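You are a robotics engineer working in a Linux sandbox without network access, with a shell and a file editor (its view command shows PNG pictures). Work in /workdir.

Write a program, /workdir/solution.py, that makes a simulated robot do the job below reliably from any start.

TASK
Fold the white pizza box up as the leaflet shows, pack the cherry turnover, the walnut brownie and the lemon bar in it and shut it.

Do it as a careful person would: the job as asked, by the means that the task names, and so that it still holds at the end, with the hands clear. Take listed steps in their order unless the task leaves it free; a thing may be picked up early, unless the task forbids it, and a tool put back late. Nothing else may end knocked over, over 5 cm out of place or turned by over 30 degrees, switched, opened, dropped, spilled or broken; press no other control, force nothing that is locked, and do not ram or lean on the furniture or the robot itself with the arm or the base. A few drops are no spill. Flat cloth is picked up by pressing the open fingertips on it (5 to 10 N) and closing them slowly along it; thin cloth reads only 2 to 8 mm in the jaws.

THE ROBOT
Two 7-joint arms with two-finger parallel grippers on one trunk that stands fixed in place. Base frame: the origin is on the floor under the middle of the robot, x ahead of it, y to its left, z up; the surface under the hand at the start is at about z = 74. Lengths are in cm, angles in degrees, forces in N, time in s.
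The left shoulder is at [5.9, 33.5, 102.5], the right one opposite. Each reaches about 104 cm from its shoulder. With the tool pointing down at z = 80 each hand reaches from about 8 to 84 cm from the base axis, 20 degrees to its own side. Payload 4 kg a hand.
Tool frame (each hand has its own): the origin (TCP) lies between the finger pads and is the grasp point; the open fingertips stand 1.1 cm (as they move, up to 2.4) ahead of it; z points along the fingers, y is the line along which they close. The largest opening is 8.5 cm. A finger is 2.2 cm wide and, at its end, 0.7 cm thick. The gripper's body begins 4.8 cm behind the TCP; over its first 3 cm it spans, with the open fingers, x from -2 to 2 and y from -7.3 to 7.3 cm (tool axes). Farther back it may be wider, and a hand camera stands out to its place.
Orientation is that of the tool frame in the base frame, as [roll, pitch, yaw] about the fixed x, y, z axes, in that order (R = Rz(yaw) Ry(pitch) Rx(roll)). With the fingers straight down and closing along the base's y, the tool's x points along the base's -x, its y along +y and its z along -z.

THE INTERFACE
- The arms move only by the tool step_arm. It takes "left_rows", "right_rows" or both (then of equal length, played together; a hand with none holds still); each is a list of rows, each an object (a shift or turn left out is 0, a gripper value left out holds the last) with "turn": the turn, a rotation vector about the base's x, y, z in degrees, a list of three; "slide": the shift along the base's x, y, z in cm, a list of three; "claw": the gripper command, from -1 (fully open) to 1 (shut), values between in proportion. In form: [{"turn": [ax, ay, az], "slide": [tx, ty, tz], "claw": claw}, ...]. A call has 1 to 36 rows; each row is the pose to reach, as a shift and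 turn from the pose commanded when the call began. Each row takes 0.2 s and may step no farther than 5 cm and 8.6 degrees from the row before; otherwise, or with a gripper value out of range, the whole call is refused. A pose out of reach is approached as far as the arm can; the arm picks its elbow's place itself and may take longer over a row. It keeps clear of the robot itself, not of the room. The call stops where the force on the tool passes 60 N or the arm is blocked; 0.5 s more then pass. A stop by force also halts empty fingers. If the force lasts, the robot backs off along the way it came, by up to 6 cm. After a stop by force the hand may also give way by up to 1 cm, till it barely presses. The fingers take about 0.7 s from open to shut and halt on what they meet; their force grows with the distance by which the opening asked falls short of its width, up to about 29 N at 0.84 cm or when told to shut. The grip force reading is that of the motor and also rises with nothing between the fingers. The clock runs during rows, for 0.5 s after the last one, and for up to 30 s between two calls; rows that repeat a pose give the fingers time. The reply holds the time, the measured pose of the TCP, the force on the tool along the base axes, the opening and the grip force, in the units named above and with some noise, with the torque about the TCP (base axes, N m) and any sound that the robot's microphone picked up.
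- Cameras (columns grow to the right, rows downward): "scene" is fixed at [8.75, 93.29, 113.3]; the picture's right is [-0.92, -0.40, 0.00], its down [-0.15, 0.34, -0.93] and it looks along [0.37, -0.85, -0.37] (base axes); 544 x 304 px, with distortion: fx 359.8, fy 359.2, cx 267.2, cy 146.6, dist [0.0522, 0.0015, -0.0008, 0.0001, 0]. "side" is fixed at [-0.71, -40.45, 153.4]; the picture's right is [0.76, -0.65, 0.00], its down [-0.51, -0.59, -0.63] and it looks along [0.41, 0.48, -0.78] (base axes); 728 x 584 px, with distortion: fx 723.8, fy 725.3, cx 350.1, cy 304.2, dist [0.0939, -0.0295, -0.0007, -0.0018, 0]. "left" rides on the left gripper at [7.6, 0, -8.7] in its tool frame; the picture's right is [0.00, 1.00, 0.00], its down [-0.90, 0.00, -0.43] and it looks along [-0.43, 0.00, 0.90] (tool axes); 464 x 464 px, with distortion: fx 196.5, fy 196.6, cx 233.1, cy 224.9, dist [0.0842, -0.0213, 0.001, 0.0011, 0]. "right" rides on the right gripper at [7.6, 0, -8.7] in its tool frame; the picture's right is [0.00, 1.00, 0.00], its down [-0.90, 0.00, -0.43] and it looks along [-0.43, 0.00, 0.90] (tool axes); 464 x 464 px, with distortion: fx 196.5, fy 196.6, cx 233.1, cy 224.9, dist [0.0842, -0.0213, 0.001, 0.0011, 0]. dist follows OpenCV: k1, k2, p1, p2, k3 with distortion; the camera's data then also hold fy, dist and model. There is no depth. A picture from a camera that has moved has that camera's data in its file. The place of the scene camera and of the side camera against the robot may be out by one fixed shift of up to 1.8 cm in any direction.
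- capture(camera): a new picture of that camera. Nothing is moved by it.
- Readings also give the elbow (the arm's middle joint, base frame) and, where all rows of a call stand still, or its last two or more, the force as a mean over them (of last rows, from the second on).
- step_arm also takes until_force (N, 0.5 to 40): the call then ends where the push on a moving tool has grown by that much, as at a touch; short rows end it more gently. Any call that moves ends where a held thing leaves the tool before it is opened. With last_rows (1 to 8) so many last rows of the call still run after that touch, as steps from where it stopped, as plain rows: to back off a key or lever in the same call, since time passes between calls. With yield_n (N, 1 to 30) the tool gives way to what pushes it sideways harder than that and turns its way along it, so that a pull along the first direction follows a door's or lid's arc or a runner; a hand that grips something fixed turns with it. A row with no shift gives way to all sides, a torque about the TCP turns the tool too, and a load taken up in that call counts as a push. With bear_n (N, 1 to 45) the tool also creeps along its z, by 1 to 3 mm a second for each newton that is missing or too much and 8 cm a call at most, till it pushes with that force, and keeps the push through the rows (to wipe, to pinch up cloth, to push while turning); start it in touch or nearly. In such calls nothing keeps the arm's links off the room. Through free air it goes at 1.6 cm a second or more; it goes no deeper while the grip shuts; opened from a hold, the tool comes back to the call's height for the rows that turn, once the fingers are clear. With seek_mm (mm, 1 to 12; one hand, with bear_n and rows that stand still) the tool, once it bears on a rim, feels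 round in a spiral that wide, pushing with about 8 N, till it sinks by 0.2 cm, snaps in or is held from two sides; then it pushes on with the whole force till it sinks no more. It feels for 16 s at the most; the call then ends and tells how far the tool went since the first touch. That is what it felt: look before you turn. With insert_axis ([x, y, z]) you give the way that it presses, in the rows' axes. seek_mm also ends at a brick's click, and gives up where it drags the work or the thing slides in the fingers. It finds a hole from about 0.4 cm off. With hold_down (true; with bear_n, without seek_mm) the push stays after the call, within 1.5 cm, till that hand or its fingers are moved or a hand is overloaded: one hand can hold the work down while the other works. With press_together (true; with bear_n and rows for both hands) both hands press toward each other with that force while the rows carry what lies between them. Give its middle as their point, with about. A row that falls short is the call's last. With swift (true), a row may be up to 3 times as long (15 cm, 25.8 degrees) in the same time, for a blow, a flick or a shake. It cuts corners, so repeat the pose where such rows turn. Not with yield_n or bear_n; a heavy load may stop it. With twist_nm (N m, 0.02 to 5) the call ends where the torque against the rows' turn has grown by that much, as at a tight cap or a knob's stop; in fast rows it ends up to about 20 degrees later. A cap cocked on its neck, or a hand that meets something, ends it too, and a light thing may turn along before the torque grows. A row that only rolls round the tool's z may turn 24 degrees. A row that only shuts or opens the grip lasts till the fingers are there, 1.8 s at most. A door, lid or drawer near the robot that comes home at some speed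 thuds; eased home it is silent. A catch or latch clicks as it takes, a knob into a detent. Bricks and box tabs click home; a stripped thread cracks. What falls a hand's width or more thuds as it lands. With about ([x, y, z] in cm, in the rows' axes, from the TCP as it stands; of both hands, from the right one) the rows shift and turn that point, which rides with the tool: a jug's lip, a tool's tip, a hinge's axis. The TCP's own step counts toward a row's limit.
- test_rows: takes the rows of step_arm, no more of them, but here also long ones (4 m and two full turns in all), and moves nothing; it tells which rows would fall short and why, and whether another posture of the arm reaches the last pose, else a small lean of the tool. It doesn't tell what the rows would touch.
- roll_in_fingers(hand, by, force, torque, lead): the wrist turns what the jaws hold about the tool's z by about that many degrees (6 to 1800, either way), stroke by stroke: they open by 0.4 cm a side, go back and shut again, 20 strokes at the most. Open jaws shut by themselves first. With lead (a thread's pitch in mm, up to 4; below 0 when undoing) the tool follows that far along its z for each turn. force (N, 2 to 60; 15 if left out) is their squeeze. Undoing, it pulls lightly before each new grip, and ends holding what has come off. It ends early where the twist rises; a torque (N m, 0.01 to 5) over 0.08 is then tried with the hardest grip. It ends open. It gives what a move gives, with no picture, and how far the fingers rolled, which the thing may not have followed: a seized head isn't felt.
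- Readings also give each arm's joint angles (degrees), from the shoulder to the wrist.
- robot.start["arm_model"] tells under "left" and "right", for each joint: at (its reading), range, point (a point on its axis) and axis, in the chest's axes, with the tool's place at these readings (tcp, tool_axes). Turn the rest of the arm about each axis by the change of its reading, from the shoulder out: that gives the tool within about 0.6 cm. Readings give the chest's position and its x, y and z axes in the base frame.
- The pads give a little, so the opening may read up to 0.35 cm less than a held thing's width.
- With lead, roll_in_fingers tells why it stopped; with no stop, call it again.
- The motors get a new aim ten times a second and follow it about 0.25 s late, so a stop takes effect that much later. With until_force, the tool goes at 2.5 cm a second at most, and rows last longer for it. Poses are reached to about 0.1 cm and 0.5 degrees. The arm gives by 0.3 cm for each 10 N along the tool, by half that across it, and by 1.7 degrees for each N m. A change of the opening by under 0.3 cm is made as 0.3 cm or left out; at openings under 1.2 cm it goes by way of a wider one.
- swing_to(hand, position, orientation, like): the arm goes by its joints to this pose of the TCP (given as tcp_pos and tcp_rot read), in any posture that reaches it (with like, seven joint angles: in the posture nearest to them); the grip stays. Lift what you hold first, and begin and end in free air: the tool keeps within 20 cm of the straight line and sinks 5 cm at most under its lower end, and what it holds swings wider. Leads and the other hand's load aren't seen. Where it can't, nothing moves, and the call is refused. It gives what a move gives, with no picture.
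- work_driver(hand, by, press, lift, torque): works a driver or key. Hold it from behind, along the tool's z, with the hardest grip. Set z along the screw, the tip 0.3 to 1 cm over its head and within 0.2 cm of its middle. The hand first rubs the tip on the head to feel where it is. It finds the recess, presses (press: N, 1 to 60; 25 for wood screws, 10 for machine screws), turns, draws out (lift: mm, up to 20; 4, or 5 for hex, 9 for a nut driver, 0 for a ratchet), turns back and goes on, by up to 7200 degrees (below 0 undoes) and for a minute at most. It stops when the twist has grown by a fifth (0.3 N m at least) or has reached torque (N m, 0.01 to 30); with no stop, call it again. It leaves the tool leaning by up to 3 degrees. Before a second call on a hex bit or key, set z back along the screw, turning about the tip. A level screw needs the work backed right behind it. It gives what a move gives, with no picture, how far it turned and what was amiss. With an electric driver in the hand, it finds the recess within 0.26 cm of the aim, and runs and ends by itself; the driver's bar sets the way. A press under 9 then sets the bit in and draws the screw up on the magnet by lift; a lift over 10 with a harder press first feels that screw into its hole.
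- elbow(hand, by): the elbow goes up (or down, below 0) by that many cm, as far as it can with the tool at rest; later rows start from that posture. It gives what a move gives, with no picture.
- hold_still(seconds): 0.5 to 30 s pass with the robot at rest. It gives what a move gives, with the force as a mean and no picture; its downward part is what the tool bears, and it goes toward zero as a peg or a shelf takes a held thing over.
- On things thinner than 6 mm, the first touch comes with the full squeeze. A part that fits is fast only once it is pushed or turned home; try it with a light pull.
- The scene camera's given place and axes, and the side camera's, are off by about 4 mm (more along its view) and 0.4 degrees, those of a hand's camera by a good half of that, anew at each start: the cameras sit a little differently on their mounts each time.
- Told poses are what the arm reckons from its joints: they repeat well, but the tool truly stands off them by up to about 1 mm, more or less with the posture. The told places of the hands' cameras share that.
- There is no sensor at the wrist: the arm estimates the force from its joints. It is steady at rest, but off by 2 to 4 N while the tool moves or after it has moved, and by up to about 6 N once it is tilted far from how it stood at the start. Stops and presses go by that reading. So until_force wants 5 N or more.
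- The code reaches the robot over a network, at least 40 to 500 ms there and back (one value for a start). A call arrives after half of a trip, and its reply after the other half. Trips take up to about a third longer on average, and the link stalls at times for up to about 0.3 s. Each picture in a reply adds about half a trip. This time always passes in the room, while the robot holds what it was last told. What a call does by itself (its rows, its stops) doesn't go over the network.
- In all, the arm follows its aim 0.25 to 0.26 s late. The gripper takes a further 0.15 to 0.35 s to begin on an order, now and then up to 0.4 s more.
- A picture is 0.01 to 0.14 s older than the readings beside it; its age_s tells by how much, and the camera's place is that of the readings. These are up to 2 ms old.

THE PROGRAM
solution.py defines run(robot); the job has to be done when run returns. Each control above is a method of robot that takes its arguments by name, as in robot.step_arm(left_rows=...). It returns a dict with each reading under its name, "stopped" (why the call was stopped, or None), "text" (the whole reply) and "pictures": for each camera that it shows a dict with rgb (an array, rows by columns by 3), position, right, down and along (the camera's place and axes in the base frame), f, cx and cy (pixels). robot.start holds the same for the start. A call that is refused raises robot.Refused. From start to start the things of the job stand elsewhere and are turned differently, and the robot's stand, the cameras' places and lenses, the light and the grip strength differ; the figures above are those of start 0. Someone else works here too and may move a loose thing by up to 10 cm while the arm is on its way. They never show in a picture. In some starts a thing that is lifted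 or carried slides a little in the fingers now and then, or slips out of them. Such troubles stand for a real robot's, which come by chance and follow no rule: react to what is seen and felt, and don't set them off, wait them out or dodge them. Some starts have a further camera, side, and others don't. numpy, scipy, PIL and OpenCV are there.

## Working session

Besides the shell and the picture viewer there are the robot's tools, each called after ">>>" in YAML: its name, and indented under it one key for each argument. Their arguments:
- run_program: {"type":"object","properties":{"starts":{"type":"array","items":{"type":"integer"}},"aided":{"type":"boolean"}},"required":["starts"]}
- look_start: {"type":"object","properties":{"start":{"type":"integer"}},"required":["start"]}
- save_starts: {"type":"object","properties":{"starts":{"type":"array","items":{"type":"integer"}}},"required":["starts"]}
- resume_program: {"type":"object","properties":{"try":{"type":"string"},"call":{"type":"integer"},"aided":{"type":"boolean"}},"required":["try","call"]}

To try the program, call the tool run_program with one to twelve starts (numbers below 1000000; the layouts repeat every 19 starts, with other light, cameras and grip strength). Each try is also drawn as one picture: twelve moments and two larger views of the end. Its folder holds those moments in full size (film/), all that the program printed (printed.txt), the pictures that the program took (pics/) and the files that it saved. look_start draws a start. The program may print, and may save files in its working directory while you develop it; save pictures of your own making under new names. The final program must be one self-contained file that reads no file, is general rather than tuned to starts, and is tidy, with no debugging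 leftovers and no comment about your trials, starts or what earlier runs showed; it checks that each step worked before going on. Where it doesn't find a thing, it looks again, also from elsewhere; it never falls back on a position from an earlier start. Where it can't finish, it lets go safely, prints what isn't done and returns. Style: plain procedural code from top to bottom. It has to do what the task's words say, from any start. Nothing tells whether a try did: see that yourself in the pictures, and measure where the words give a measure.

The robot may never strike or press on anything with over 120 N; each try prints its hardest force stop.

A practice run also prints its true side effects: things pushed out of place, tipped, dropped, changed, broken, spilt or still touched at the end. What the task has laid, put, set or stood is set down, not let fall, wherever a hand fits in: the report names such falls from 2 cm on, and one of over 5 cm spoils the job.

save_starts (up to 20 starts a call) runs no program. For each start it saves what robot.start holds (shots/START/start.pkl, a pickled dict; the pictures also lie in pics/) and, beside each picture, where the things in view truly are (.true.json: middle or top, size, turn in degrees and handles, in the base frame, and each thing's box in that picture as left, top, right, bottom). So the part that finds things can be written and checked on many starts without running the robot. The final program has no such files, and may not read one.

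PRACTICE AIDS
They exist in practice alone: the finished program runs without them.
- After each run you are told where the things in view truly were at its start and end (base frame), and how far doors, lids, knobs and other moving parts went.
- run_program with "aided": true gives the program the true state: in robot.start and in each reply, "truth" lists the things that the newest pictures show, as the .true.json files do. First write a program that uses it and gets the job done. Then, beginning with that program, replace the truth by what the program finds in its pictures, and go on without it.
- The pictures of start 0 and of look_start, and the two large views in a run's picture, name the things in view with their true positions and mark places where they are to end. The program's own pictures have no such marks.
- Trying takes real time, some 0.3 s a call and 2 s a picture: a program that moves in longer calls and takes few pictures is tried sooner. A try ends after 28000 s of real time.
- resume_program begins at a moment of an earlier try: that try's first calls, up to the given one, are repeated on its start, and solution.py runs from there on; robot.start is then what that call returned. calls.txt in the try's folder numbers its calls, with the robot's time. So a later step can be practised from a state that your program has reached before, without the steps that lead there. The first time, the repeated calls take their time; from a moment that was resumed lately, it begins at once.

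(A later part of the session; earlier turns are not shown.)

View /workdir/runs/048_start210/film.png

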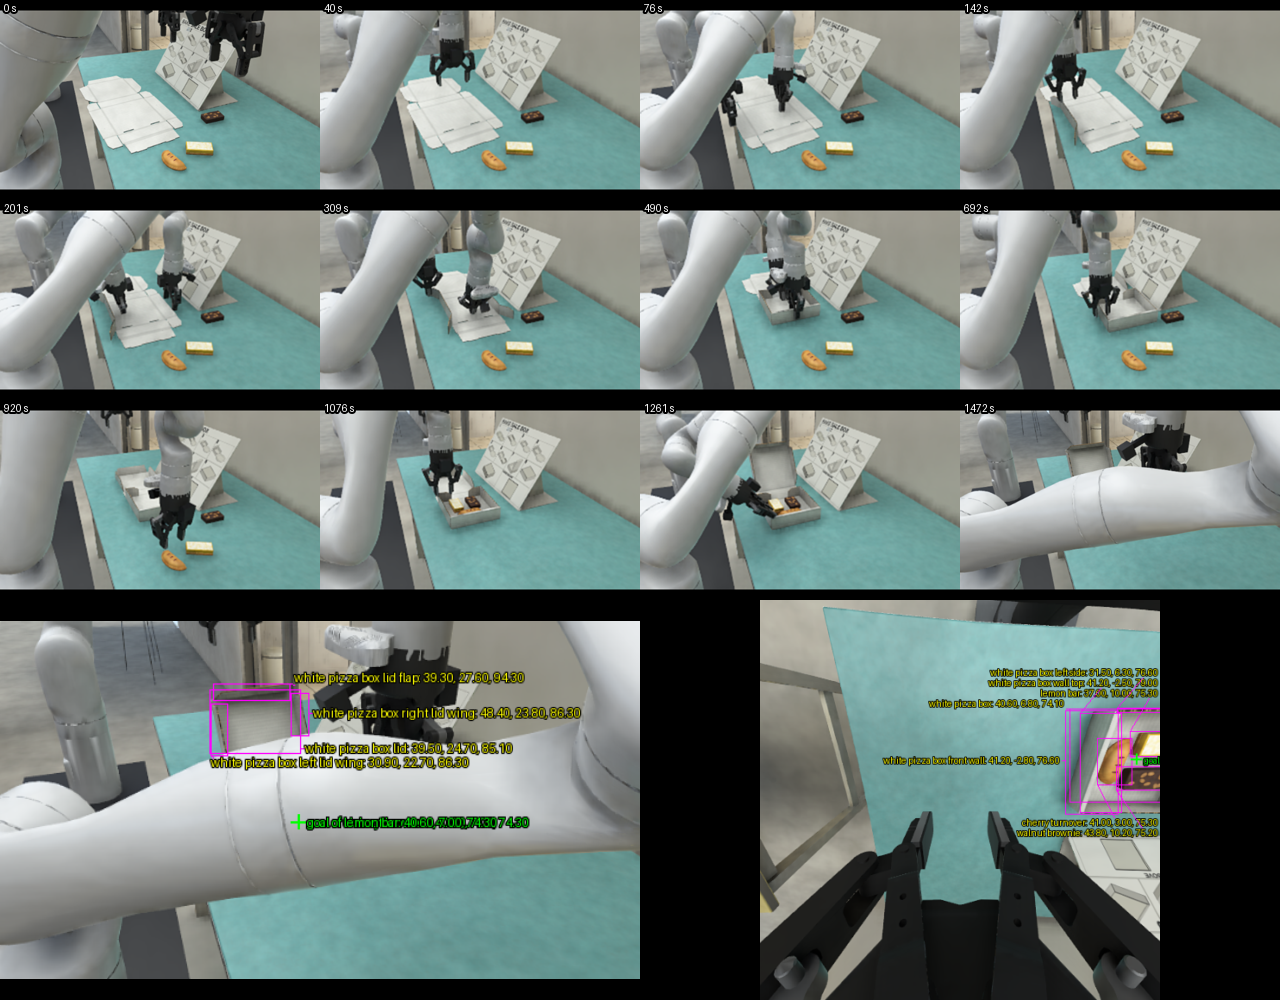

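```bash
cd /workdir && wc -l dev/p*.py && cat runs/048_start210/printed.txt && grep -n "" runs/048_start210/calls.txt | sed -n '430,600p' | cut -c1-220
```

```text
   44 dev/p1_head.py
   62 dev/p2_model.py
  174 dev/p3_see.py
  184 dev/p4_move.py
  206 dev/p5_find.py
  351 dev/p6_fold.py
  226 dev/p7_pack.py
   63 dev/p8_run.py
 1310 total
While shutting the lid: the right hand could not go on (out of reach).
While shutting the lid: the right hand could not go on (out of reach).
While shutting the lid: the right hand could not go on (out of reach).
While shutting the lid: the right hand could not go on (out of reach).
While shutting the lid: the right hand could not go on (out of reach).
While shutting the lid: the right hand could not go on (out of reach).
Not done: shutting the lid.
430:430 1087.2 s hold_still
431:431 1087.4 s capture
432:432 1090.5 s step_arm
433:433 1092.8 s step_arm
434:434 1094.9 s step_arm
435:435 1102.8 s step_arm
436:436 1104.1 s hold_still
437:437 1104.3 s capture
438:438 1105.9 s step_arm
439:439 1109.0 s step_arm
440:440 1111.1 s step_arm
441:441 1119.1 s step_arm
442:442 1121.4 s step_arm
443:443 1137.1 s hold_still
444:444 1140.8 s step_arm
445:445 1143.5 s step_arm
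446:446 1151.4 s step_arm
447:447 1152.3 s step_arm
448:448 1153.5 s hold_still
449:449 1153.7 s capture
450:450 1155.2 s step_arm
451:451 1161.7 s step_arm
452:452 1167.0 s step_arm
453:453 1170.9 s step_arm
454:454 1172.8 s step_arm
455:455 1178.2 s step_arm
456:456 1179.7 s step_arm
457:457 1181.6 s step_arm
458:458 1183.5 s step_arm
459:459 1185.4 s step_arm
460:460 1189.1 s step_arm
461:461 1192.0 s step_arm
462:462 1193.3 s step_arm
463:463 1195.8 s step_arm
464:464 1197.0 s hold_still
465:465 1197.2 s capture
466:466 1200.6 s step_arm
467:467 1201.8 s hold_still
468:468 1202.0 s capture
469:469 1204.1 s step_arm
470:470 1205.3 s hold_still
471:471 1205.5 s capture
472:472 1208.2 s step_arm
473:473 1210.5 s step_arm
474:474 1212.8 s step_arm
475:475 1214.6 s step_arm
476:476 1221.1 s step_arm
477:477 1226.4 s step_arm
478:478 1230.3 s step_arm
479:479 1232.6 s step_arm
480:480 1235.3 s step_arm
481:481 1236.8 s step_arm
482:482 1238.5 s step_arm
483:483 1240.5 s step_arm
484:484 1242.2 s step_arm
485:485 1245.7 s step_arm
486:486 1248.5 s step_arm
487:487 1249.8 s step_arm
488:488 1252.4 s step_arm
489:489 1253.6 s hold_still
490:490 1253.8 s capture
491:491 1257.2 s step_arm
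492:492 1258.4 s hold_still
493:493 1258.6 s capture
494:494 1260.8 s step_arm
495:495 1263.1 s step_arm
496:496 1265.7 s step_arm
497:497 1267.5 s step_arm
498:498 1274.0 s step_arm
499:499 1279.3 s step_arm
500:500 1283.2 s step_arm
501:501 1285.1 s step_arm
502:502 1287.9 s step_arm
503:503 1289.4 s step_arm
504:504 1291.3 s step_arm
505:505 1293.2 s step_arm
506:506 1294.9 s step_arm
507:507 1298.5 s step_arm
508:508 1301.5 s step_arm
509:509 1302.8 s step_arm
510:510 1305.4 s step_arm
511:511 1306.6 s hold_still
512:512 1306.8 s capture
513:513 1310.2 s step_arm
514:514 1311.4 s hold_still
515:515 1311.6 s capture
516:516 1313.7 s step_arm
517:517 1314.9 s hold_still
518:518 1315.1 s capture
519:519 1317.6 s step_arm
520:520 1319.9 s step_arm
521:521 1321.8 s step_arm
522:522 1323.6 s step_arm
523:523 1330.1 s step_arm
524:524 1335.4 s step_arm
525:525 1339.3 s step_arm
526:526 1341.2 s step_arm
527:527 1344.0 s step_arm
528:528 1345.5 s step_arm
529:529 1347.2 s step_arm
530:530 1349.1 s step_arm
531:531 1351.0 s step_arm
532:532 1355.3 s step_arm
533:533 1358.3 s step_arm
534:534 1359.6 s step_arm
535:535 1362.1 s step_arm
536:536 1363.4 s hold_still
537:537 1363.6 s capture
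538:538 1366.9 s step_arm
539:539 1368.1 s hold_still
540:540 1368.3 s capture
541:541 1370.3 s step_arm
542:542 1371.5 s hold_still
543:543 1371.7 s capture
544:544 1374.2 s step_arm
545:545 1376.6 s step_arm
546:546 1378.9 s step_arm
547:547 1380.8 s step_arm
548:548 1387.3 s step_arm
549:549 1393.4 s step_arm
550:550 1397.3 s step_arm
551:551 1399.2 s step_arm
552:552 1401.2 s step_arm
553:553 1402.8 s step_arm
554:554 1404.5 s step_arm
555:555 1406.4 s step_arm
556:556 1408.1 s step_arm
557:557 1411.8 s step_arm
558:558 1414.6 s step_arm
559:559 1415.9 s step_arm
560:560 1418.5 s step_arm
561:561 1419.7 s hold_still
562:562 1419.9 s capture
563:563 1423.2 s step_arm
564:564 1424.5 s hold_still
565:565 1424.7 s capture
566:566 1426.8 s step_arm
567:567 1428.0 s hold_still
568:568 1428.2 s capture
569:569 1430.8 s step_arm
570:570 1433.1 s step_arm
571:571 1435.7 s step_arm
572:572 1437.4 s step_arm
573:573 1443.9 s step_arm
574:574 1449.2 s step_arm
575:575 1453.1 s step_arm
576:576 1455.0 s step_arm
577:577 1457.8 s step_arm
578:578 1459.3 s step_arm
579:579 1461.7 s step_arm
580:580 1463.7 s step_arm
581:581 1465.6 s step_arm
582:582 1469.2 s step_arm
583:583 1472.1 s step_arm
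```

```bash
cd /workdir && sed -n 140,520p solution.py
```

```text
                     view.get("fy", view["f"]) * (y * grow + 2 * p2 * x * y + p1 * (r2 + 2 * y * y)) + view["cy"]], -1)


def sample(image, at, outside=0.0):
    at = at.astype(np.float32)
    return cv2.remap(image.astype(np.float32), at[..., 0], at[..., 1], cv2.INTER_LINEAR, borderValue=outside)


def table_map(view, image, height=0.0):
    """A picture's values laid out over the table."""
    grid = np.stack(np.meshgrid(MAP_X, MAP_Y, [TABLE + height], indexing="ij"), -1)[:, :, 0]
    return sample(image, pixels(view, grid))


def shadows(view, solids, place, height=0.0):
    """Each solid's corners, as seen from the camera against the table (or a level above it)."""
    eye = np.array(view["position"], float)
    for solid in solids:
        rays = placed(solid, place) - eye
        yield (eye + rays * ((TABLE + height - eye[2]) / np.minimum(rays[:, 2:], -1.0)))[:, :2].astype(np.float32)


def cover(view, solids, place, height=0.0):
    """The cells of the table map that these solids hide."""
    mask = np.zeros((len(MAP_X), len(MAP_Y)), np.uint8)
    for shadow in shadows(view, solids, place, height):
        corners = (cv2.convexHull(shadow)[:, 0] - [MAP_X[0], MAP_Y[0]]) / CELL
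        cv2.fillConvexPoly(mask, np.round(16 * corners[:, ::-1]).astype(np.int32), 1, shift=4)
    return mask


def grown(mask, by):
    size = 2 * int(round(abs(by) / CELL)) + 1
    disc = cv2.getStructuringElement(cv2.MORPH_ELLIPSE, (size, size))
    return (cv2.dilate if by > 0 else cv2.erode)(mask.astype(np.uint8), disc)


def search(view, evidence, solids, near, yaws, band, height=0.0):
    """The place where the solids' outline best has evidence (+1) inside and table (-1) around it."""
    best = (-np.inf, None)
    for yaw in yaws:
        mask = cover(view, solids, (near[0], near[1], yaw), height)
        pattern = 2.0 * mask - grown(mask, band) - grown(mask, -band)
        rows, columns = np.nonzero(pattern)
        anchor = np.array([(columns.min() + columns.max()) // 2, (rows.min() + rows.max()) // 2])
        pattern = pattern[rows.min():rows.max() + 1, columns.min():columns.max() + 1]
        score = cv2.filter2D(evidence.astype(np.float32), -1, pattern / np.abs(pattern).sum(),
                             anchor=(int(anchor[0] - columns.min()), int(anchor[1] - rows.min())),
                             borderType=cv2.BORDER_CONSTANT)
        _, top, _, where = cv2.minMaxLoc(score)
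        if top > best[0]:
            best = (top, np.r_[near[:2] + CELL * (where - anchor)[::-1], yaw])
    return best


def outline(view, solids, place):
    """Points on the solids' outline in this view, as mixtures of their corners, and the outward ways in the picture.
    Steep panels seen from outside are left out, as they take on the table's tint."""
    flat = list(shadows(view, solids, place))
    rings = [cv2.convexHull(shadow, returnPoints=False)[:, 0] for shadow in flat]
    corners = placed(np.vstack(solids), place)
    single = np.split(np.eye(len(corners)), np.cumsum([len(solid) for solid in solids]))
    points, onward = [], []
    for k, (solid, ring) in enumerate(zip(solids, rings)):
        low, high = single[k][:2] @ corners
        if unit(high - low) @ unit(view["position"] - low) < -0.15 and unit(high - low)[2] > -0.5:
            continue
        others = [flat[j][rings[j]] for j in range(len(solids)) if j != k]
        for a, b in zip(ring, np.roll(ring, -1)):
            count = int(np.linalg.norm(solid[b] - solid[a]) / 0.6)
            way = flat[k][b] - flat[k][a]
            for part in (np.arange(count) + 0.5) / max(count, 1):
                beside = flat[k][a] + part * way + 0.5 * unit([way[1], -way[0]])
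                if all(cv2.pointPolygonTest(other, tuple(beside), True) < -0.4 for other in others):
                    points.append((1 - part) * single[k][a] + part * single[k][b])
                    onward.append(single[k][b] - single[k][a])
    points, onward = np.array(points), np.array(onward)
    along = pixels(view, (points + 0.02 * onward) @ corners) - pixels(view, points @ corners)
    along /= np.linalg.norm(along, axis=1, keepdims=True) + 1e-9
    return points, np.c_[-along[:, 1], along[:, 0]]


def edges(view, solids, place, reach):
    """For points of the outline, where the picture turns into table within reach; and how many were in sight."""
    mixtures, outward = outline(view, solids, place)
    points = mixtures @ placed(np.vstack(solids), place)
    at = pixels(view, points)
    span = np.clip(reach * view["f"] / in_camera(view, points)[:, 2], 2, 24)
    steps = np.arange(-28, 28.1, 0.5)
    rays = at[:, None] + steps[:, None] * outward[:, None]
    green, table, hidden = sample(view["green"], rays), sample(view["table"], rays), sample(view["gripper"], rays, 1.0)
    clean = (table[:, 10:] > 0.9) & (hidden[:, :-10] < 0.1) & (green[:, 10:] - green[:, :-10] > 0.075)
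    slope = np.where(clean & (np.abs(steps[5:-5]) <= span[:, None]), green[:, 6:-4] - green[:, 4:-6], 0)
    rows, peak = np.arange(len(points)), slope.argmax(axis=1)
    around = green[rows[:, None], peak[:, None] + np.arange(11)]
    shares = np.clip((around - around[:, :1]) / np.maximum(around[:, -1:] - around[:, :1], 1e-3), 0, 1)
    offset = steps[peak + 5] + 0.5 * (5.5 - shares.sum(axis=1))
    found = slope[rows, peak] > 0
    rays = points - view["position"]
    on_table = view["position"][0] + rays[:, 0] * (TABLE - view["position"][2]) / rays[:, 2] > S["edge"] + 0.5
    in_sight = (hidden[:, 50:63].max(axis=1) < 0.1) & on_table
    return (view, mixtures[found], outward[found], (at + offset[:, None] * outward)[found]), np.sum(found | in_sight)


def misses(matches, solids, place):
    """How far the outline lies off the edges found, in units of what is to be expected."""
    view, mixtures, outward, at = matches
    points = mixtures @ placed(np.vstack(solids), place)
    scale = view["f"] / in_camera(view, points)[:, 2]
    doubt = (0.04 if view["camera"] in S["mount"] else 0.25) + 0.03 * (points[:, 2] - TABLE)
    return np.sum((pixels(view, points) - at) * outward, axis=1) / np.hypot(0.4, scale * doubt)


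def fit(view, solids, place, bent=(), leeway=1.0):
    """The place refined on the picture's edges, the count of points that agree and their share.
    The solids may also give toward (or away from) each of their bent forms."""
    corners, cuts = np.vstack(solids), np.cumsum([len(solid) for solid in solids])[:-1]
    bends = np.array([np.vstack(form) - corners for form in bent]).reshape((-1,) + corners.shape)
    guess = values = np.r_[place, np.zeros(len(bent))]
    scales = np.r_[leeway * np.array([0.5, 0.5, 1.5]), np.ones(len(bent))]

    def shaped(values):
        return np.split(corners + np.tensordot(values[3:], bends, 1), cuts), values[:3]

    def residuals(values):
        off = misses(matches, *shaped(values)) * 0.5 / reach
        return np.r_[np.sign(off) * np.sqrt(np.log1p(off ** 2)), (values - guess) / scales]

    for reach in (1.6 * leeway, 0.8, 0.5):
        matches, in_sight = edges(view, *shaped(values), reach)
        if len(matches[1]) < 8:
            return guess[:3], 0, 0.0
        values = least_squares(residuals, values, x_scale=scales, ftol=1e-4).x
    agree = np.sum(np.abs(misses(matches, *shaped(values))) < 2.5)
    return values[:3], agree, agree / max(in_sight, 1)


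def card_evidence(view):
    return table_map(view, 1.0 * (~view["table"] & (view["light"] > 0.7)) - view["table"])


# ---------------------------------------------------------------- moving

SHOULDER = {"left": np.array([5.9, 33.5, 102.5]), "right": np.array([5.9, -33.5, 102.5])}
OTHER = {"left": "right", "right": "left"}
DOWN = np.diag([-1.0, 1.0, -1.0])
POSTURE = {"left": [-30, 25, -45, 90, 20, 85, 60], "right": [-25, 25, -45, 90, 20, 85, 60]}     # joints mid-range
HOME_YAWS = {"left": (40, 300), "right": (-290, 10)}
OPEN = 8.5
FACE = 1.1           # half a finger's width


def tool(yaw, tilt=0.0, toward=0.0):
    """Fingers down, turned by yaw, with the wrist leaning by tilt toward a heading."""
    return rot(rot(Z, toward) @ Y, tilt) @ rot(Z, yaw) @ DOWN


def tips_ahead(width):
    return np.sqrt(5.71 ** 2 - (width / 2 - 0.55) ** 2) - 3.27


def pose(point, R, width=0.0, finger=(0, 0, 0), frame=None):
    """The row that puts the middle of the fingertips (shifted by finger, in tool axes) at a point of the box."""
    frame = S["box"] if frame is None else frame
    return placed(point - R @ (finger + tips_ahead(width) * Z), frame), rot(Z, frame[2]) @ R, width


def measured(hand):
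    reply = S["reply"]
    return (np.array(reply[hand + "_tcp_pos"], float),
            Rotation.from_euler("xyz", reply[hand + "_tcp_rot"], degrees=True).as_matrix())


def force(hand):
    return np.array(S["reply"][hand + "_force"], float)


def opening(hand):
    return float(np.clip(S["reply"][hand + "_gripper_width"], 0, OPEN))


def carrying():
    """Whether the right hand's fingers bear on a pastry. The force is small, so it is read up to three times."""
    for _ in range(3 if S["load"] else 0):
        if S["reply"]["right_finger_force"] > 0.35:
            return True
        wait(0.5)
    return False


def fingertip(hand, finger=(0, 0, 0)):
    """Where the middle of the fingertips (shifted by finger) is, in the box frame."""
    p, R = measured(hand)
    return (p + R @ (finger + tips_ahead(opening(hand)) * Z) - placed([0, 0, 0], S["box"])) @ rot(Z, S["box"][2])


def pushed_back(hand):
    """How far the hand is kept from its aim by what it touches, in the box's axes."""
    return (measured(hand)[0] - S[hand][0]) @ rot(Z, S["box"][2])


def wait(seconds):
    S["reply"] = S["robot"].hold_still(seconds=seconds)


def rows_along(start, way, step, turn):
    rows = []
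    p0, R0 = start
    for p1, R1, width in way:
        by = turn_between(R0, R1)
        count = max(1, int(np.ceil(max(np.linalg.norm(p1 - p0) / step, np.linalg.norm(by) / turn))))
        rows += [(p0 + (p1 - p0) * k / count, turned(by * k / count, R0), width) for k in range(1, count + 1)]
        p0, R0 = p1, R1
    return rows


def play(hand, rows, **options):
    """One call of step_arm. A stop leaves both arms where they are, so a hand that holds down presses anew."""
    p0, R0 = S[hand]
    orders = [{"slide": (p - p0).tolist(), "turn": turn_between(R0, R).tolist()} for p, R, _ in rows]
    for order, (_, _, width) in zip(orders, rows):
        if width is not None:
            order["claw"] = float(np.clip(1 - width / 4.26, -1, 1))
    reply = S["reply"] = S["robot"].step_arm(**{hand + "_rows": orders}, **options)
    S["clicks"] += reply["text"].count("click")
    trouble = reply["stopped"] or ("out of reach" if "out of reach" in reply["text"] else None)
    S[hand] = measured(hand) if trouble else rows[-1][:2]
    if reply["stopped"]:
        other, aim = OTHER[hand], S[OTHER[hand]]
        S[other] = measured(other)
        if np.linalg.norm(S[other][0] - aim[0]) > 0.5 and S["holder"] == other:
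            play(other, rows_along(S[other], [aim + (None,)], 0.6, 8))
    return trouble


def go(hand, way, step=3.0, turn=8.0, **options):
    """Move through the poses (position, axes, opening); fails where the hand is stopped or falls short."""
    rows = rows_along(S[hand], way, step, turn)
    while rows:
        trouble = play(hand, rows[:36], **options)
        if trouble and S["load"] and not carrying():
            raise Failed("the pastry has slipped out of the fingers")
        if trouble and "left the tool" in trouble:
            done = int(trouble.split("row ")[1].split()[0])
            rest = rows[min(done, len(rows) - 1):]
            rows = rows_along(S[hand], rest[:1], step, turn) + rest[1:]
        elif trouble and not (trouble == "out of reach" and np.linalg.norm(S[hand][0] - rows[:36][-1][0]) < 0.3):
            raise Failed("the %s hand could not go on (%s)" % (hand, trouble.split(";")[0]))
        else:
            rows = rows_along(S[hand], rows[36:37], step, turn) + rows[37:]


def lower(hand, target):
    """A short way near things: it ends at a touch."""
    go(hand, [target], step=0.5, until_force=12)


def set_opening(hand, width):
    go(hand, [S[hand] + (width,)] * 4)


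def wrist_distance(hand, wrist):
    return np.linalg.norm(wrist - SHOULDER[hand], axis=-1)


def in_reach(hand, point, R, frame=None, farthest=69.0):
    """The tool's axes, leant as far as it takes to bring the wrist within the arm's range."""
    frame = S["box"] if frame is None else frame
    for _ in range(45):
        arm = placed(point - 33.4 * R[:, 2], frame) - SHOULDER[hand]
        if 26.5 < np.linalg.norm(arm) < farthest:
            break
        R = rot(np.cross(Z, arm @ rot(Z, frame[2])), 1.0 if np.linalg.norm(arm) < 40 else -1.0) @ R
    return R


def yaw_and_lean(hand, R):
    """The tool's yaw, within the range of this hand's wrist, and its lean from upright."""
    yaw = np.degrees(np.arctan2(-R[1, 0] - R[0, 1], R[1, 1] - R[0, 0]))
    yaw = (yaw + 45) % 360 - 45 if hand == "left" else (yaw - 45) % -360 + 45
    return np.r_[yaw, turn_between(tool(yaw), R)]


def home(hand):
    """A place on the hand's own side where it can turn freely."""
    y = np.clip(S["box"][1] + 45, 50, 64) if hand == "left" else min(S["box"][1] - 34, -18)
    return np.array([41, y, TABLE + 24])


def take_posture(hand):
    """Swing the arm, high over the table, into the posture from which the wrist turns freely either way."""
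    side = np.sign(SHOULDER[hand][1])
    for x, y, z in ((40, 38, 110), (44, 30, 112), (36, 44, 106)):
        try:
            S["reply"] = S["robot"].swing_to(hand=hand, position=[x, side * y, z], orientation=[180, 0, -90 * side],
                                             like=POSTURE[hand])
        except S["robot"].Refused:
            continue
        S[hand] = measured(hand)
        return
    raise Failed("the %s arm cannot swing round" % hand)


def travel(hand, target, height=12.0, alone=False):
    """Up, across and down to the target. Wide turns are made at home, unless the other hand is far off."""
    (p0, R0), (p1, R1, width) = S[hand], target
    start, end = yaw_and_lean(hand, R0), yaw_and_lean(hand, R1)
    stops = [(p0, start)]
    if abs(end[0] - start[0]) > 60 and not alone:
        stops += [(home(hand), np.r_[np.clip(axes[0], *HOME_YAWS[hand]), 0, 0, 0]) for axes in (start, end)]
    stops = [(np.r_[p[:2], max(p[2], TABLE + height)], a) for p, a in stops + [(p1, end)]]
    way = [(stops[0][0], R0, None)]
    for (pa, a), (pb, b) in zip(stops, stops[1:]):
        count = int(max(np.linalg.norm(b - a) / 8, np.linalg.norm(pb - pa) / 4)) + 1
        for part in np.arange(1, count + 1) / count:
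            axes = a + part * (b - a)
            way.append((pa + part * (pb - pa), turned(axes[1:], tool(axes[0])), width))
    go(hand, way + [target], step=4.5, turn=8.5)


def park(hand, height=12.0):
    yaw = np.clip(yaw_and_lean(hand, S[hand][1])[0], *HOME_YAWS[hand])
    travel(hand, (home(hand) + max(0, height - 24) * Z, tool(yaw), None), height, alone=True)


# ---------------------------------------------------------------- finding things

def take(camera):
    """A picture from rest. A hand that looks is in free air, so its aim is where it stands."""
    wait(0.5)
    if camera in OTHER and np.linalg.norm(pushed_back(camera)) > 0.25:
        S[camera] = measured(camera)
    return view_of(S["robot"].capture(camera=camera)["pictures"][camera], camera)


def expect(*options):
    """Believe the first of these settings of the creases, till a view speaks for another one."""
    S["creases"].update(options[0])
    S["options"] = options


def likeliest(view):
    """Note the setting of the creases that the view bears out clearly best."""
    options = ({},) + S["options"]
    evidence = table_map(view, 0.5 * (~view["table"] & ~view["gripper"]) - view["table"])
    evidence[MAP_X < S["edge"] + 1] = 0
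    scores = [np.sum(evidence * cover(view, box_solids(option), S["box"])) for option in options]
    S["creases"].update(options[int(np.argmax(scores)) if max(scores) > scores[0] + 6 else 0])


def box_in(view):
    """The box's place in this view: where it was, or wherever else it clearly fits better. None if in doubt."""
    solids = box_solids()
    bent = [box_solids({name: angle + (9 if angle < 0 else 4)}) for name, angle in S["creases"].items() if angle]
    place, count, share = fit(view, solids, S["box"], bent, 0.5)
    if share < 0.85:
        found = search(view, card_evidence(view), solids, S["box"], S["box"][2] + np.arange(-45, 46, 3), 2.5)[1]
        other = max((fit(view, solids, guess, bent) for guess in (S["box"], found)), key=lambda result: result[1])
        if other[1] > 1.15 * count + 5:
            return other[0] if other[1] >= 70 and other[2] > 0.7 else None
    return place if count >= 25 and share > 0.6 else None


def note_food(view):
    """Keep the map of the clear table up to date, as pastries may have been moved."""
    food = table_map(view, view["brown"] | (view["warmth"] > 0.25)) > 0.3
    food[(grown(cover(view, box_solids(), S["box"]), 1.5) > 0) | (MAP_X < S["edge"] + 2)[:, None]] = False
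    S["clear"] = S["clear"] & (grown(food, 2.0) == 0) | (table_map(view, view["table"]) > 0.9)


def look(hand):
    """Find the box and the likeliest setting of its creases, from where the hand is or else from higher up.
    Returns the view and how far the box had moved."""
    for rise in (0, 8, 8):
        if rise:
            play(hand, rows_along(S[hand], [(S[hand][0] + rise * Z, S[hand][1], None)], 3, 8))
        view = take(hand)
        likeliest(view)
        place = box_in(view)
        if place is not None:
            ends = [[0, -12, 0], [0, 28, 0]]
```

```bash
cd /workdir && sed -n 520,900p solution.py
```

```text
            ends = [[0, -12, 0], [0, 28, 0]]
            moved = np.linalg.norm(placed(ends, place) - placed(ends, S["box"]), axis=1).max()
            S["box"] = place
            likeliest(view)
            note_food(view)
            return view, moved
    raise Failed("the box is not to be seen")


def check_room(hand, edge, out):
    """See that nothing has come to lie before this edge of the blank, where the fingers are to go down."""
    view = take(hand)
    cells = np.stack(np.meshgrid(MAP_X, MAP_Y, [TABLE], indexing="ij"), -1)[:, :, 0]
    cells = (cells - placed(edge, S["box"])) @ rot(Z, S["box"][2])
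    off, aside = cells @ out, np.abs(cells @ np.cross(Z, out))
    things = (table_map(view, ~view["table"] & ~view["gripper"]) > 0.9) & (MAP_X > S["edge"] + 1.5)[:, None]
    things &= (off > 1) & (off < 10) & (aside < 10)
    S["clear"] &= ~things
    if np.sum(things & (off < 3.8) & (aside < 6)) > 1:
        raise Failed("something lies in the way of the fingers")


def hover(hand, point, R, width=0.0, finger=(0, 0, 0), height=10.0):
    """Bring the hand over a point of the box and make sure that the box is still there."""
    for _ in range(3):
        travel(hand, pose(np.r_[point[:2], height], R, width, finger), height)
        if look(hand)[1] < 1.5:
            return
        if S["holder"]:
            raise Failed("the box has slid from under the hand")
    raise Failed("the box does not stay in place")


def look_over(hand, y, R, height=18.0):
    """A view from over the box's middle line, with the other hand parked."""
    point = np.array([0, y, height])
    travel(hand, pose(point, in_reach(hand, point, R), OPEN), height, alone=True)
    return look(hand)


def map_table(views):
    """Note the table's near edge, and where the table is clear (or hidden only by the blank)."""
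    table = sum(table_map(view, view["table"]) > 0.9 for view in views) > 0
    S["edge"] = MAP_X[np.argmax(table.sum(axis=1) > 30)]
    S["clear"] = table | (grown(cover(views[0], box_solids(), S["box"]), 1.0) > 0) | (MAP_X < S["edge"] + 1.5)[:, None]


def first_sight(pictures):
    """Roughly find the blank and the table. Returns how well the blank's outline fits."""
    views = [view_of(picture, camera) for camera, picture in pictures.items()]
    evidence = np.clip(sum(card_evidence(view) * (1 if view["camera"] in OTHER else 0.4) for view in views), -1, 1)
    overhead = {"position": [50, 0, 1000]}
    score, S["box"] = search(overhead, evidence, box_solids(), np.array([50.0, 5.0]), np.arange(-180, 180, 3), 2.5)
    map_table(views)
    return score


def calibrate(views):
    """Fit the flat blank's place together with the way each hand's camera sits on its mount."""
    def settle(values):
        S["box"], S["mount"] = values[:3], {"left": values[3:9], "right": values[9:]}

    def residuals(values):
        settle(values)
        return np.concatenate([misses(m, solids, values[:3]) for m in matches] + [3 * values[3:] / np.tile([0.2] * 3 + [0.25] * 3, 2)])

    solids, values = box_solids(), np.r_[S["box"], np.zeros(12)]
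    for reach in (1.6, 0.8, 0.5):
        settle(values)
        matches = [edges(view, solids, values[:3], reach)[0] for view in views]
        values = least_squares(residuals, values, loss="soft_l1", f_scale=2.0).x
    settle(values)


def survey():
    """Find the blank and the clear part of the table, looking from several sides with each hand."""
    score = first_sight(S["robot"].start["pictures"])
    for hand in OTHER:
        take_posture(hand)
    for hand in OTHER:
        park(hand)
    if score < 0.4:
        first_sight({camera: take(camera) for camera in ("left", "right", "scene")})
    views = []
    for hand, y, yaws in (("left", 10, (0, 90, 180)), ("right", -4, (-180, -90, 0))):
        for yaw, height in zip(yaws, (24, 15, 24)):
            view, moved = look_over(hand, y, tool(yaw - S["box"][2]), height)
            if views and moved > 2.5:
                raise Failed("the blank has moved")
            views.append(view)
        park(hand)
    calibrate(views)
    map_table(views)


def pastry_in(view, name, near=None):
    """The place of a pastry on the table in this view, or None."""
    solids = [PASTRIES[name][0]]
    light, warm = view["light"], view["warmth"] > 0.25
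    own = {"cherry turnover": warm & (light > 0.65), "walnut brownie": view["brown"],
           "lemon bar": ~warm & (light > 0.8) & ~view["table"]}[name]
    own = table_map(view, own, 1.0)
    solid = table_map(view, ~view["table"] & ~view["gripper"], 1.0)
    evidence = solid * (cv2.blur(own, (5, 5)) > 0.2) - table_map(view, view["table"], 1.0)
    evidence[grown(cover(view, box_solids(), S["box"], 1.0), 0.5) > 0] = -0.5
    evidence[MAP_X < S["edge"]] = 0
    near, least = (np.array(view["position"][:2]), 0.35) if near is None else (near, 0.2)
    score, place = search(view, evidence, solids, near, np.arange(0, 360 if name == "cherry turnover" else 180, 10), 1.0, 1.0)
    place = search(view, evidence, solids, place, place[2] + np.arange(-20, 21, 5), 1.0, 1.0)[1]
    place, _, share = fit(view, solids, fit(view, solids, place)[0])
    colour = np.mean(own[cover(view, solids, place, 1.0) > 0])
    return place if score > 0.5 and share > 0.7 and colour > least else None


def find_pastry(name):
    """Look over the table from one place after another. Returns the pastry's place, or None."""
    for x, y in ((48, -16), (38, -24), (60, -10), (58, -30), (40, 0)):
        point = np.array([x, y, 24])
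        travel("right", pose(point, in_reach("right", point, tool(0), (0, 0, 0)), OPEN, frame=(0, 0, 0)), alone=True)
        place = pastry_in(take("right"), name)
        if place is not None:
            return place
    return None


def footprint(name, place, margin):
    """A pastry's outline on the box's floor, with a margin."""
    length, width = np.ptp(PASTRIES[name][0][:, :2], axis=0) + 2 * margin
    return cv2.boxPoints(((place[0], place[1]), (length, width), place[2]))


def food_in_box():
    """The place (in the box frame) and size of the food in the box that is not yet accounted for, or None."""
    for _ in range(3):
        view, moved = look_over("right", -7.5, tool(-90))
        if moved < 1.5:
            break
    steps = np.arange(-8.4, 8.41, 0.1)
    at = pixels(view, placed(np.stack(np.meshgrid(steps, steps, [1.4]), -1)[:, :, 0], S["box"]))
    warmth, light = sample(view["warmth"], at), sample(view["light"], at)
    food = np.uint8((warmth > np.percentile(warmth, 40) + 0.13) | (light < 0.45 * np.median(light)))
    food[sample(view["table"] | view["gripper"], at, 1.0) > 0.1] = 0
    for name, place in S["packed"].items():
        cv2.fillConvexPoly(food, np.int32((footprint(name, place, 0.6) - steps[0]) / 0.1), 0)
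    count, patches = cv2.connectedComponents(cv2.dilate(food, np.ones((7, 7))))
    rows, columns = max((np.nonzero(food * (patches == k)) for k in range(count)), key=lambda cells: len(cells[0]))
    if len(rows) < 100:
        return None
    (x, y), size, yaw = cv2.minAreaRect(np.float32(np.c_[steps[columns], steps[rows]]))
    return (np.array([x, y, yaw + 90 * (size[0] < size[1])]), np.sort(size)[::-1]) if min(size) > 1.2 else None

# ---------------------------------------------------------------- holding and moving the box

def press(hand, load):
    """Press straight down with the fingertips, which are just over the card, as hard as asked or as the arm will."""
    tare = force(hand)
    outward = unit((S[hand][0] - SHOULDER[hand]) * [1, 1, 0])
    go(hand, [(S[hand][0] - 0.5 * Z, S[hand][1], None)])
    for want in (load / 2, load, load, load):
        miss = want * Z - (force(hand) - tare)
        shift = -0.05 * miss - 0.02 * (miss[2] * outward + (miss @ outward) * Z)
        shift *= np.clip((3.0 - np.linalg.norm(pushed_back(hand))) / np.linalg.norm(shift), 0, 1)
        go(hand, [(S[hand][0] + shift, S[hand][1], None)], step=0.4)
    S["holder"] = hand
    if force(hand)[2] - tare[2] < 0.4 * load:
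        raise Failed("the %s hand bears on nothing" % hand)


def hold(hand, point, R, load, level=0.0):
    """Hold the box down at a point of its floor or lid, or of a part at a higher level."""
    R = in_reach(hand, np.r_[point, level], R)
    hover(hand, point, R, height=level + 10)
    lower(hand, pose(np.r_[point, level + 1], R))
    press(hand, load)


def release():
    hand, S["holder"] = S["holder"], None
    p = measured(hand)[0]
    go(hand, [(p + 0.1 * Z, S[hand][1], None), (p + Z, S[hand][1], None)], step=0.5)


def best_place(clear, reached):
    """Where the box suits a step best: these areas of its frame clear, these points in reach of an upright hand."""
    def cost(x, y):
        total = abs(x - 46) + 0.6 * abs(y - 8) + 10 * max(0, S["edge"] + 12 - x)
        for x0, x1, y0, y1 in clear:
            total += np.sum(~S["clear"][np.ix_((MAP_X > x + x0) & (MAP_X < x + x1), (MAP_Y > y + y0) & (MAP_Y < y + y1))])
        for hand, point in reached:
            distance = wrist_distance(hand, placed(np.r_[point, 32.5], (x, y, 0)))
            total += 40 * max(0, 26 - distance, distance - 71)
        return total

    best = min(((x, y) for x in range(30, 60) for y in range(4, 34)), key=lambda place: cost(*place))
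    good = cost(*S["box"][:2]) < cost(*best) + 3 or np.linalg.norm(S["box"][:2] - best) < 0.7
    return None if good and abs(S["box"][2]) < 4 else np.r_[best, 0.0]


def place_box(clear, reached):
    """Slide the box by its near side to where the next step has room, if it is not there already."""
    target = best_place(clear, reached)
    if target is None:
        return
    park("left")
    point = np.array([-9.15, -2, 2.4])
    R = in_reach("right", point, tool(-90), farthest=71)
    hover("right", point, R, 4.0)
    lower("right", pose(point, R, 4.0))
    go("right", [pose(point, R)] * 4)
    if not 0.12 < opening("right") < 0.7:
        raise Failed("the near side is not between the fingers")
    start = S["box"]
    go("right", [pose(point, R, frame=start + part * (target - start)) for part in np.linspace(0, 1, 16)[1:]], step=1.0)
    S["box"] = target
    set_opening("right", 3.5)
    hover("right", point, R, 4.0)
    if np.linalg.norm(S["box"][:2] - target[:2]) > 2 or abs(S["box"][2]) > 4:
        raise Failed("the box did not come along")


# ---------------------------------------------------------------- folding

EAR_BACK = -20       # the floor bends a side's ears back as the side is folded over


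def inner_face(R, out):
    """From the fingertips' middle to the fingers' narrow face that looks against out, in tool axes."""
    return -np.sign(out @ R[:, 0]) * FACE * X


def behind_panel(crease, out, length, angle, R, under, bite=0.0):
    """The row that has the open fingers' narrow faces behind the edge of a panel that stands at this angle."""
    cos, sin = np.cos(np.radians(angle)), np.sin(np.radians(angle))
    if angle < 90:
        off, z = length * cos + CARD * sin - bite, length * sin - CARD * cos - under
    else:
        off, z = (length - under) * cos + (CARD - bite) * sin, (length - under) * sin - (CARD - bite) * cos
    return pose(crease + off * out + (CARD + z) * Z, R, OPEN, inner_face(R, out))


def lift_edge(hand, crease, out, length, R, give):
    """Get a flat panel off the table. One finger pushes on its edge and lifts it by friction; then the hand
    swivels so that the other finger, still down at the table, takes it over, and rises with it.
    Returns whether it is felt there, its angle, the hand's sag and how far it aims into the edge."""
    along, half, lift = np.cross(Z, out), OPEN / 2 + 0.35, 0.62
    swivel, roll = 4.0, np.degrees(lift / (2 * half))

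    def finger(first):
        return inner_face(R, out) + (1 if first else -1) * np.sign(along @ R[:, 1]) * half * Y

    def at(first, gap, z, swivelled, rolled):
        point = crease + (length + gap) * out + (1 if first else -1) * half * along + z * Z
        return pose(point, rot(Z, swivelled) @ rot(out, rolled) @ rot(along, 1) @ R, OPEN, finger(first))

    lower(hand, at(True, 0.7, 0.6, swivel, 0))
    go(hand, [at(True, 0.5, -0.17, swivel, -1), at(True, -0.6, -0.17, swivel, -1)], step=0.2)
    bite = np.clip(0.6 + give - pushed_back(hand) @ out, 0.4, 1.3)
    go(hand, [at(True, -bite, -0.17, swivel, -1), at(True, -bite, 0.25, swivel, 0.4 * roll)], step=0.12, turn=1)
    sag = np.clip(0.25 - fingertip(hand, finger(True))[2], -0.3, 0.3)
    go(hand, [at(True, -bite, lift + sag, swivel, roll)], step=0.12, turn=1)
    sag = np.clip(sag + lift - fingertip(hand, finger(True))[2], -0.3, 0.4)
    bite += 0.05
    way = [at(True, -bite, lift + sag, swivel, roll), at(False, -bite, sag, -swivel, roll)]
    for z in np.arange(0.2, 0.45 * length, 0.2):
        left = np.interp(z / length, [0.15, 0.4], [1, 0])
        way.append(at(False, np.sqrt(length ** 2 - (z + lift) ** 2) - length - bite, z + sag, -swivel * left, roll * left))
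    go(hand, way[:2], step=0.15, turn=1.3)
    go(hand, way[2:])
    return pushed_back(hand) @ out > 0.4 * give, np.degrees(np.arcsin((z + lift) / length)), sag, bite


def raise_panel(hand, crease, out, length, R, top, give=0.75):
    """Lift a flat panel and bend it up to the angle top; the fingers stay on it.
    A panel that is never felt may stand part way up already, so the last attempt goes on regardless."""
    edge = crease + length * out
    for attempt in range(4):
        if attempt:
            go(hand, [(S[hand][0] + rot(Z, S["box"][2]) @ (2.0 * out), S[hand][1], None)])
        hover(hand, edge + 0.7 * out, R, OPEN, inner_face(R, out))
        lower(hand, pose(edge + 0.7 * out + 3.2 * Z, R, OPEN, inner_face(R, out)))
        check_room(hand, edge, out)
        felt, start, sag, bite = lift_edge(hand, crease, out, length, R, give + 0.07 * attempt)
        if felt:
            break
    way = []
    for angle in np.linspace(start + 3, top, int((top - start) / 4)):
        p, axes, _ = behind_panel(crease, out, length, angle, R, np.interp(angle, [35, 70], [0.62, 1.0]),
                                  np.interp(angle, [start, 60], [bite, 0.35]))
        way.append((p + np.interp(angle, [35, 90], [sag, 0]) * Z, axes, OPEN))
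    go(hand, way)


def fold_panel(hand, name, y, length, R, top):
    """Fold a side, a wing or the flap. Card springs back to 0.6 of the angle it was kept at, so it goes to top."""
    _, (crease_x, _), out, _ = PANELS[name]
    crease, rest = np.array([crease_x, y, 0]), 0.6 * top
    ears = [ear for ear, panel in PANELS.items() if panel[0] == name]
    options = [{name: rest, **dict.fromkeys(ears, EAR_BACK)}, {name: 35}, {name: 0}]
    expect({}, *options)
    raise_panel(hand, crease, out, length, R, top)
    aim = top
    for _ in range(3):
        touch = fingertip(hand, inner_face(R, out)) - crease - CARD * Z
        angle = np.degrees(np.arctan2(touch[2], touch @ out) + np.arcsin(CARD / np.hypot(touch[2], touch @ out)))
        if angle > top - 1.5:
            break
        aim += min(top - angle, 8)
        go(hand, [behind_panel(crease, out, length, aim, R, 1.0, 0.35)], step=0.2)
    wait(25)
    go(hand, [behind_panel(crease, out, length, a, R, 1.0) for a in np.arange(top, rest - 30, -8)])
    expect(*options)
    travel(hand, pose(crease + (length + 0.7) * out + 15 * Z, R, OPEN, inner_face(R, out)))
    likeliest(take(hand))
    if S["creases"][name] != rest:
        raise Failed("the %s does not stand" % name)
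    release()


def fold_near_side():
    """The left hand folds a side that lies well to the left, so that the arms do not cross."""
    wrist = placed([-15.5, 0, 32.5], S["box"])
    if wrist[1] > 16 and wrist_distance("left", wrist) > 28:
        hold("right", (3, 0), tool(-180, 20, -70), 35)
        fold_panel("left", "near side", 0, 4.82, tool(0), 148)
    else:
        hold("left", (4, 0), tool(180, 15, 45), 35)
        fold_panel("right", "near side", 0, 4.82, tool(0), 148)


BLANK_AREAS = [(-13.5, 15.5, -17, 34), (-10.5, 10.5, -24.5, -17)]


def fold_far_side():
    place_box(BLANK_AREAS + [(0, 23, -6, 6)], [("left", (16, 0))])
    park("left")
    hold("right", (-4, 0), tool(0, 15, -135), 35)
    fold_panel("left", "far side", 0, 4.82, tool(180), 148)


def fold_ear(hand, sign, way_y, R, top):
    """Swing an ear in with the shut fingers, which stand behind it like a post.
    They push low down, or the side would tip and wedge the ear against the floor."""
    corner = np.array([sign * 9.15, way_y * 9.3, 1.5])
    R = in_reach(hand, corner + 2 * sign * X, R, farthest=72)

    def post(angle, over=0.0):
        turn = rot(Z, sign * way_y * angle)
        along, behind = turn @ (way_y * Y), turn @ (sign * X)
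        gap = CARD + FACE * abs(behind @ R[:, 0]) + 1.3 * abs(behind @ R[:, 1])
        return pose(corner + 3.8 * along + gap * behind + (over + np.interp(angle, [-42, -15], [0.9, 0])) * Z, R)

    travel(hand, post(-42, 6), 10)
    lower(hand, post(-42))
    go(hand, [post(angle) for angle in np.linspace(-42, top, 24)])
    wait(10)
    go(hand, [post(angle) for angle in np.linspace(top, 55, 9)])


def fold_ears(hand, end, R, top):
    """Fold in both ears at one end, and once more any that is then seen to stick out."""
    way_y, rest = 1 if end == "back" else -1, 0.58 * top
    names = {sign: "%s%s ear" % (side, end) for sign, side in SIDE.items()}
    angles = (rest, 20, EAR_BACK)
    expect({}, *({names[-1]: a, names[1]: b} for a in angles for b in angles))
    point = np.array([0, way_y * 14, 14])
    hover(hand, point, in_reach(hand, point, R), OPEN, height=14)
    out = list(names)
    for _ in range(3):
        for sign in out:
            fold_ear(hand, sign, way_y, R, top)
            S["creases"][names[sign]] = rest
        hover(hand, point, in_reach(hand, point, R), OPEN, height=14)
        out = [sign for sign in names if S["creases"][names[sign]] != rest]
        if not out:
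            return
    raise Failed("one of the %s ears is not folded in" % end)


def place_for_walls():
    place_box(BLANK_AREAS + [(0, 16, -15, 15)], [("left", (-13, 12)), ("right", (11, -12))])
```

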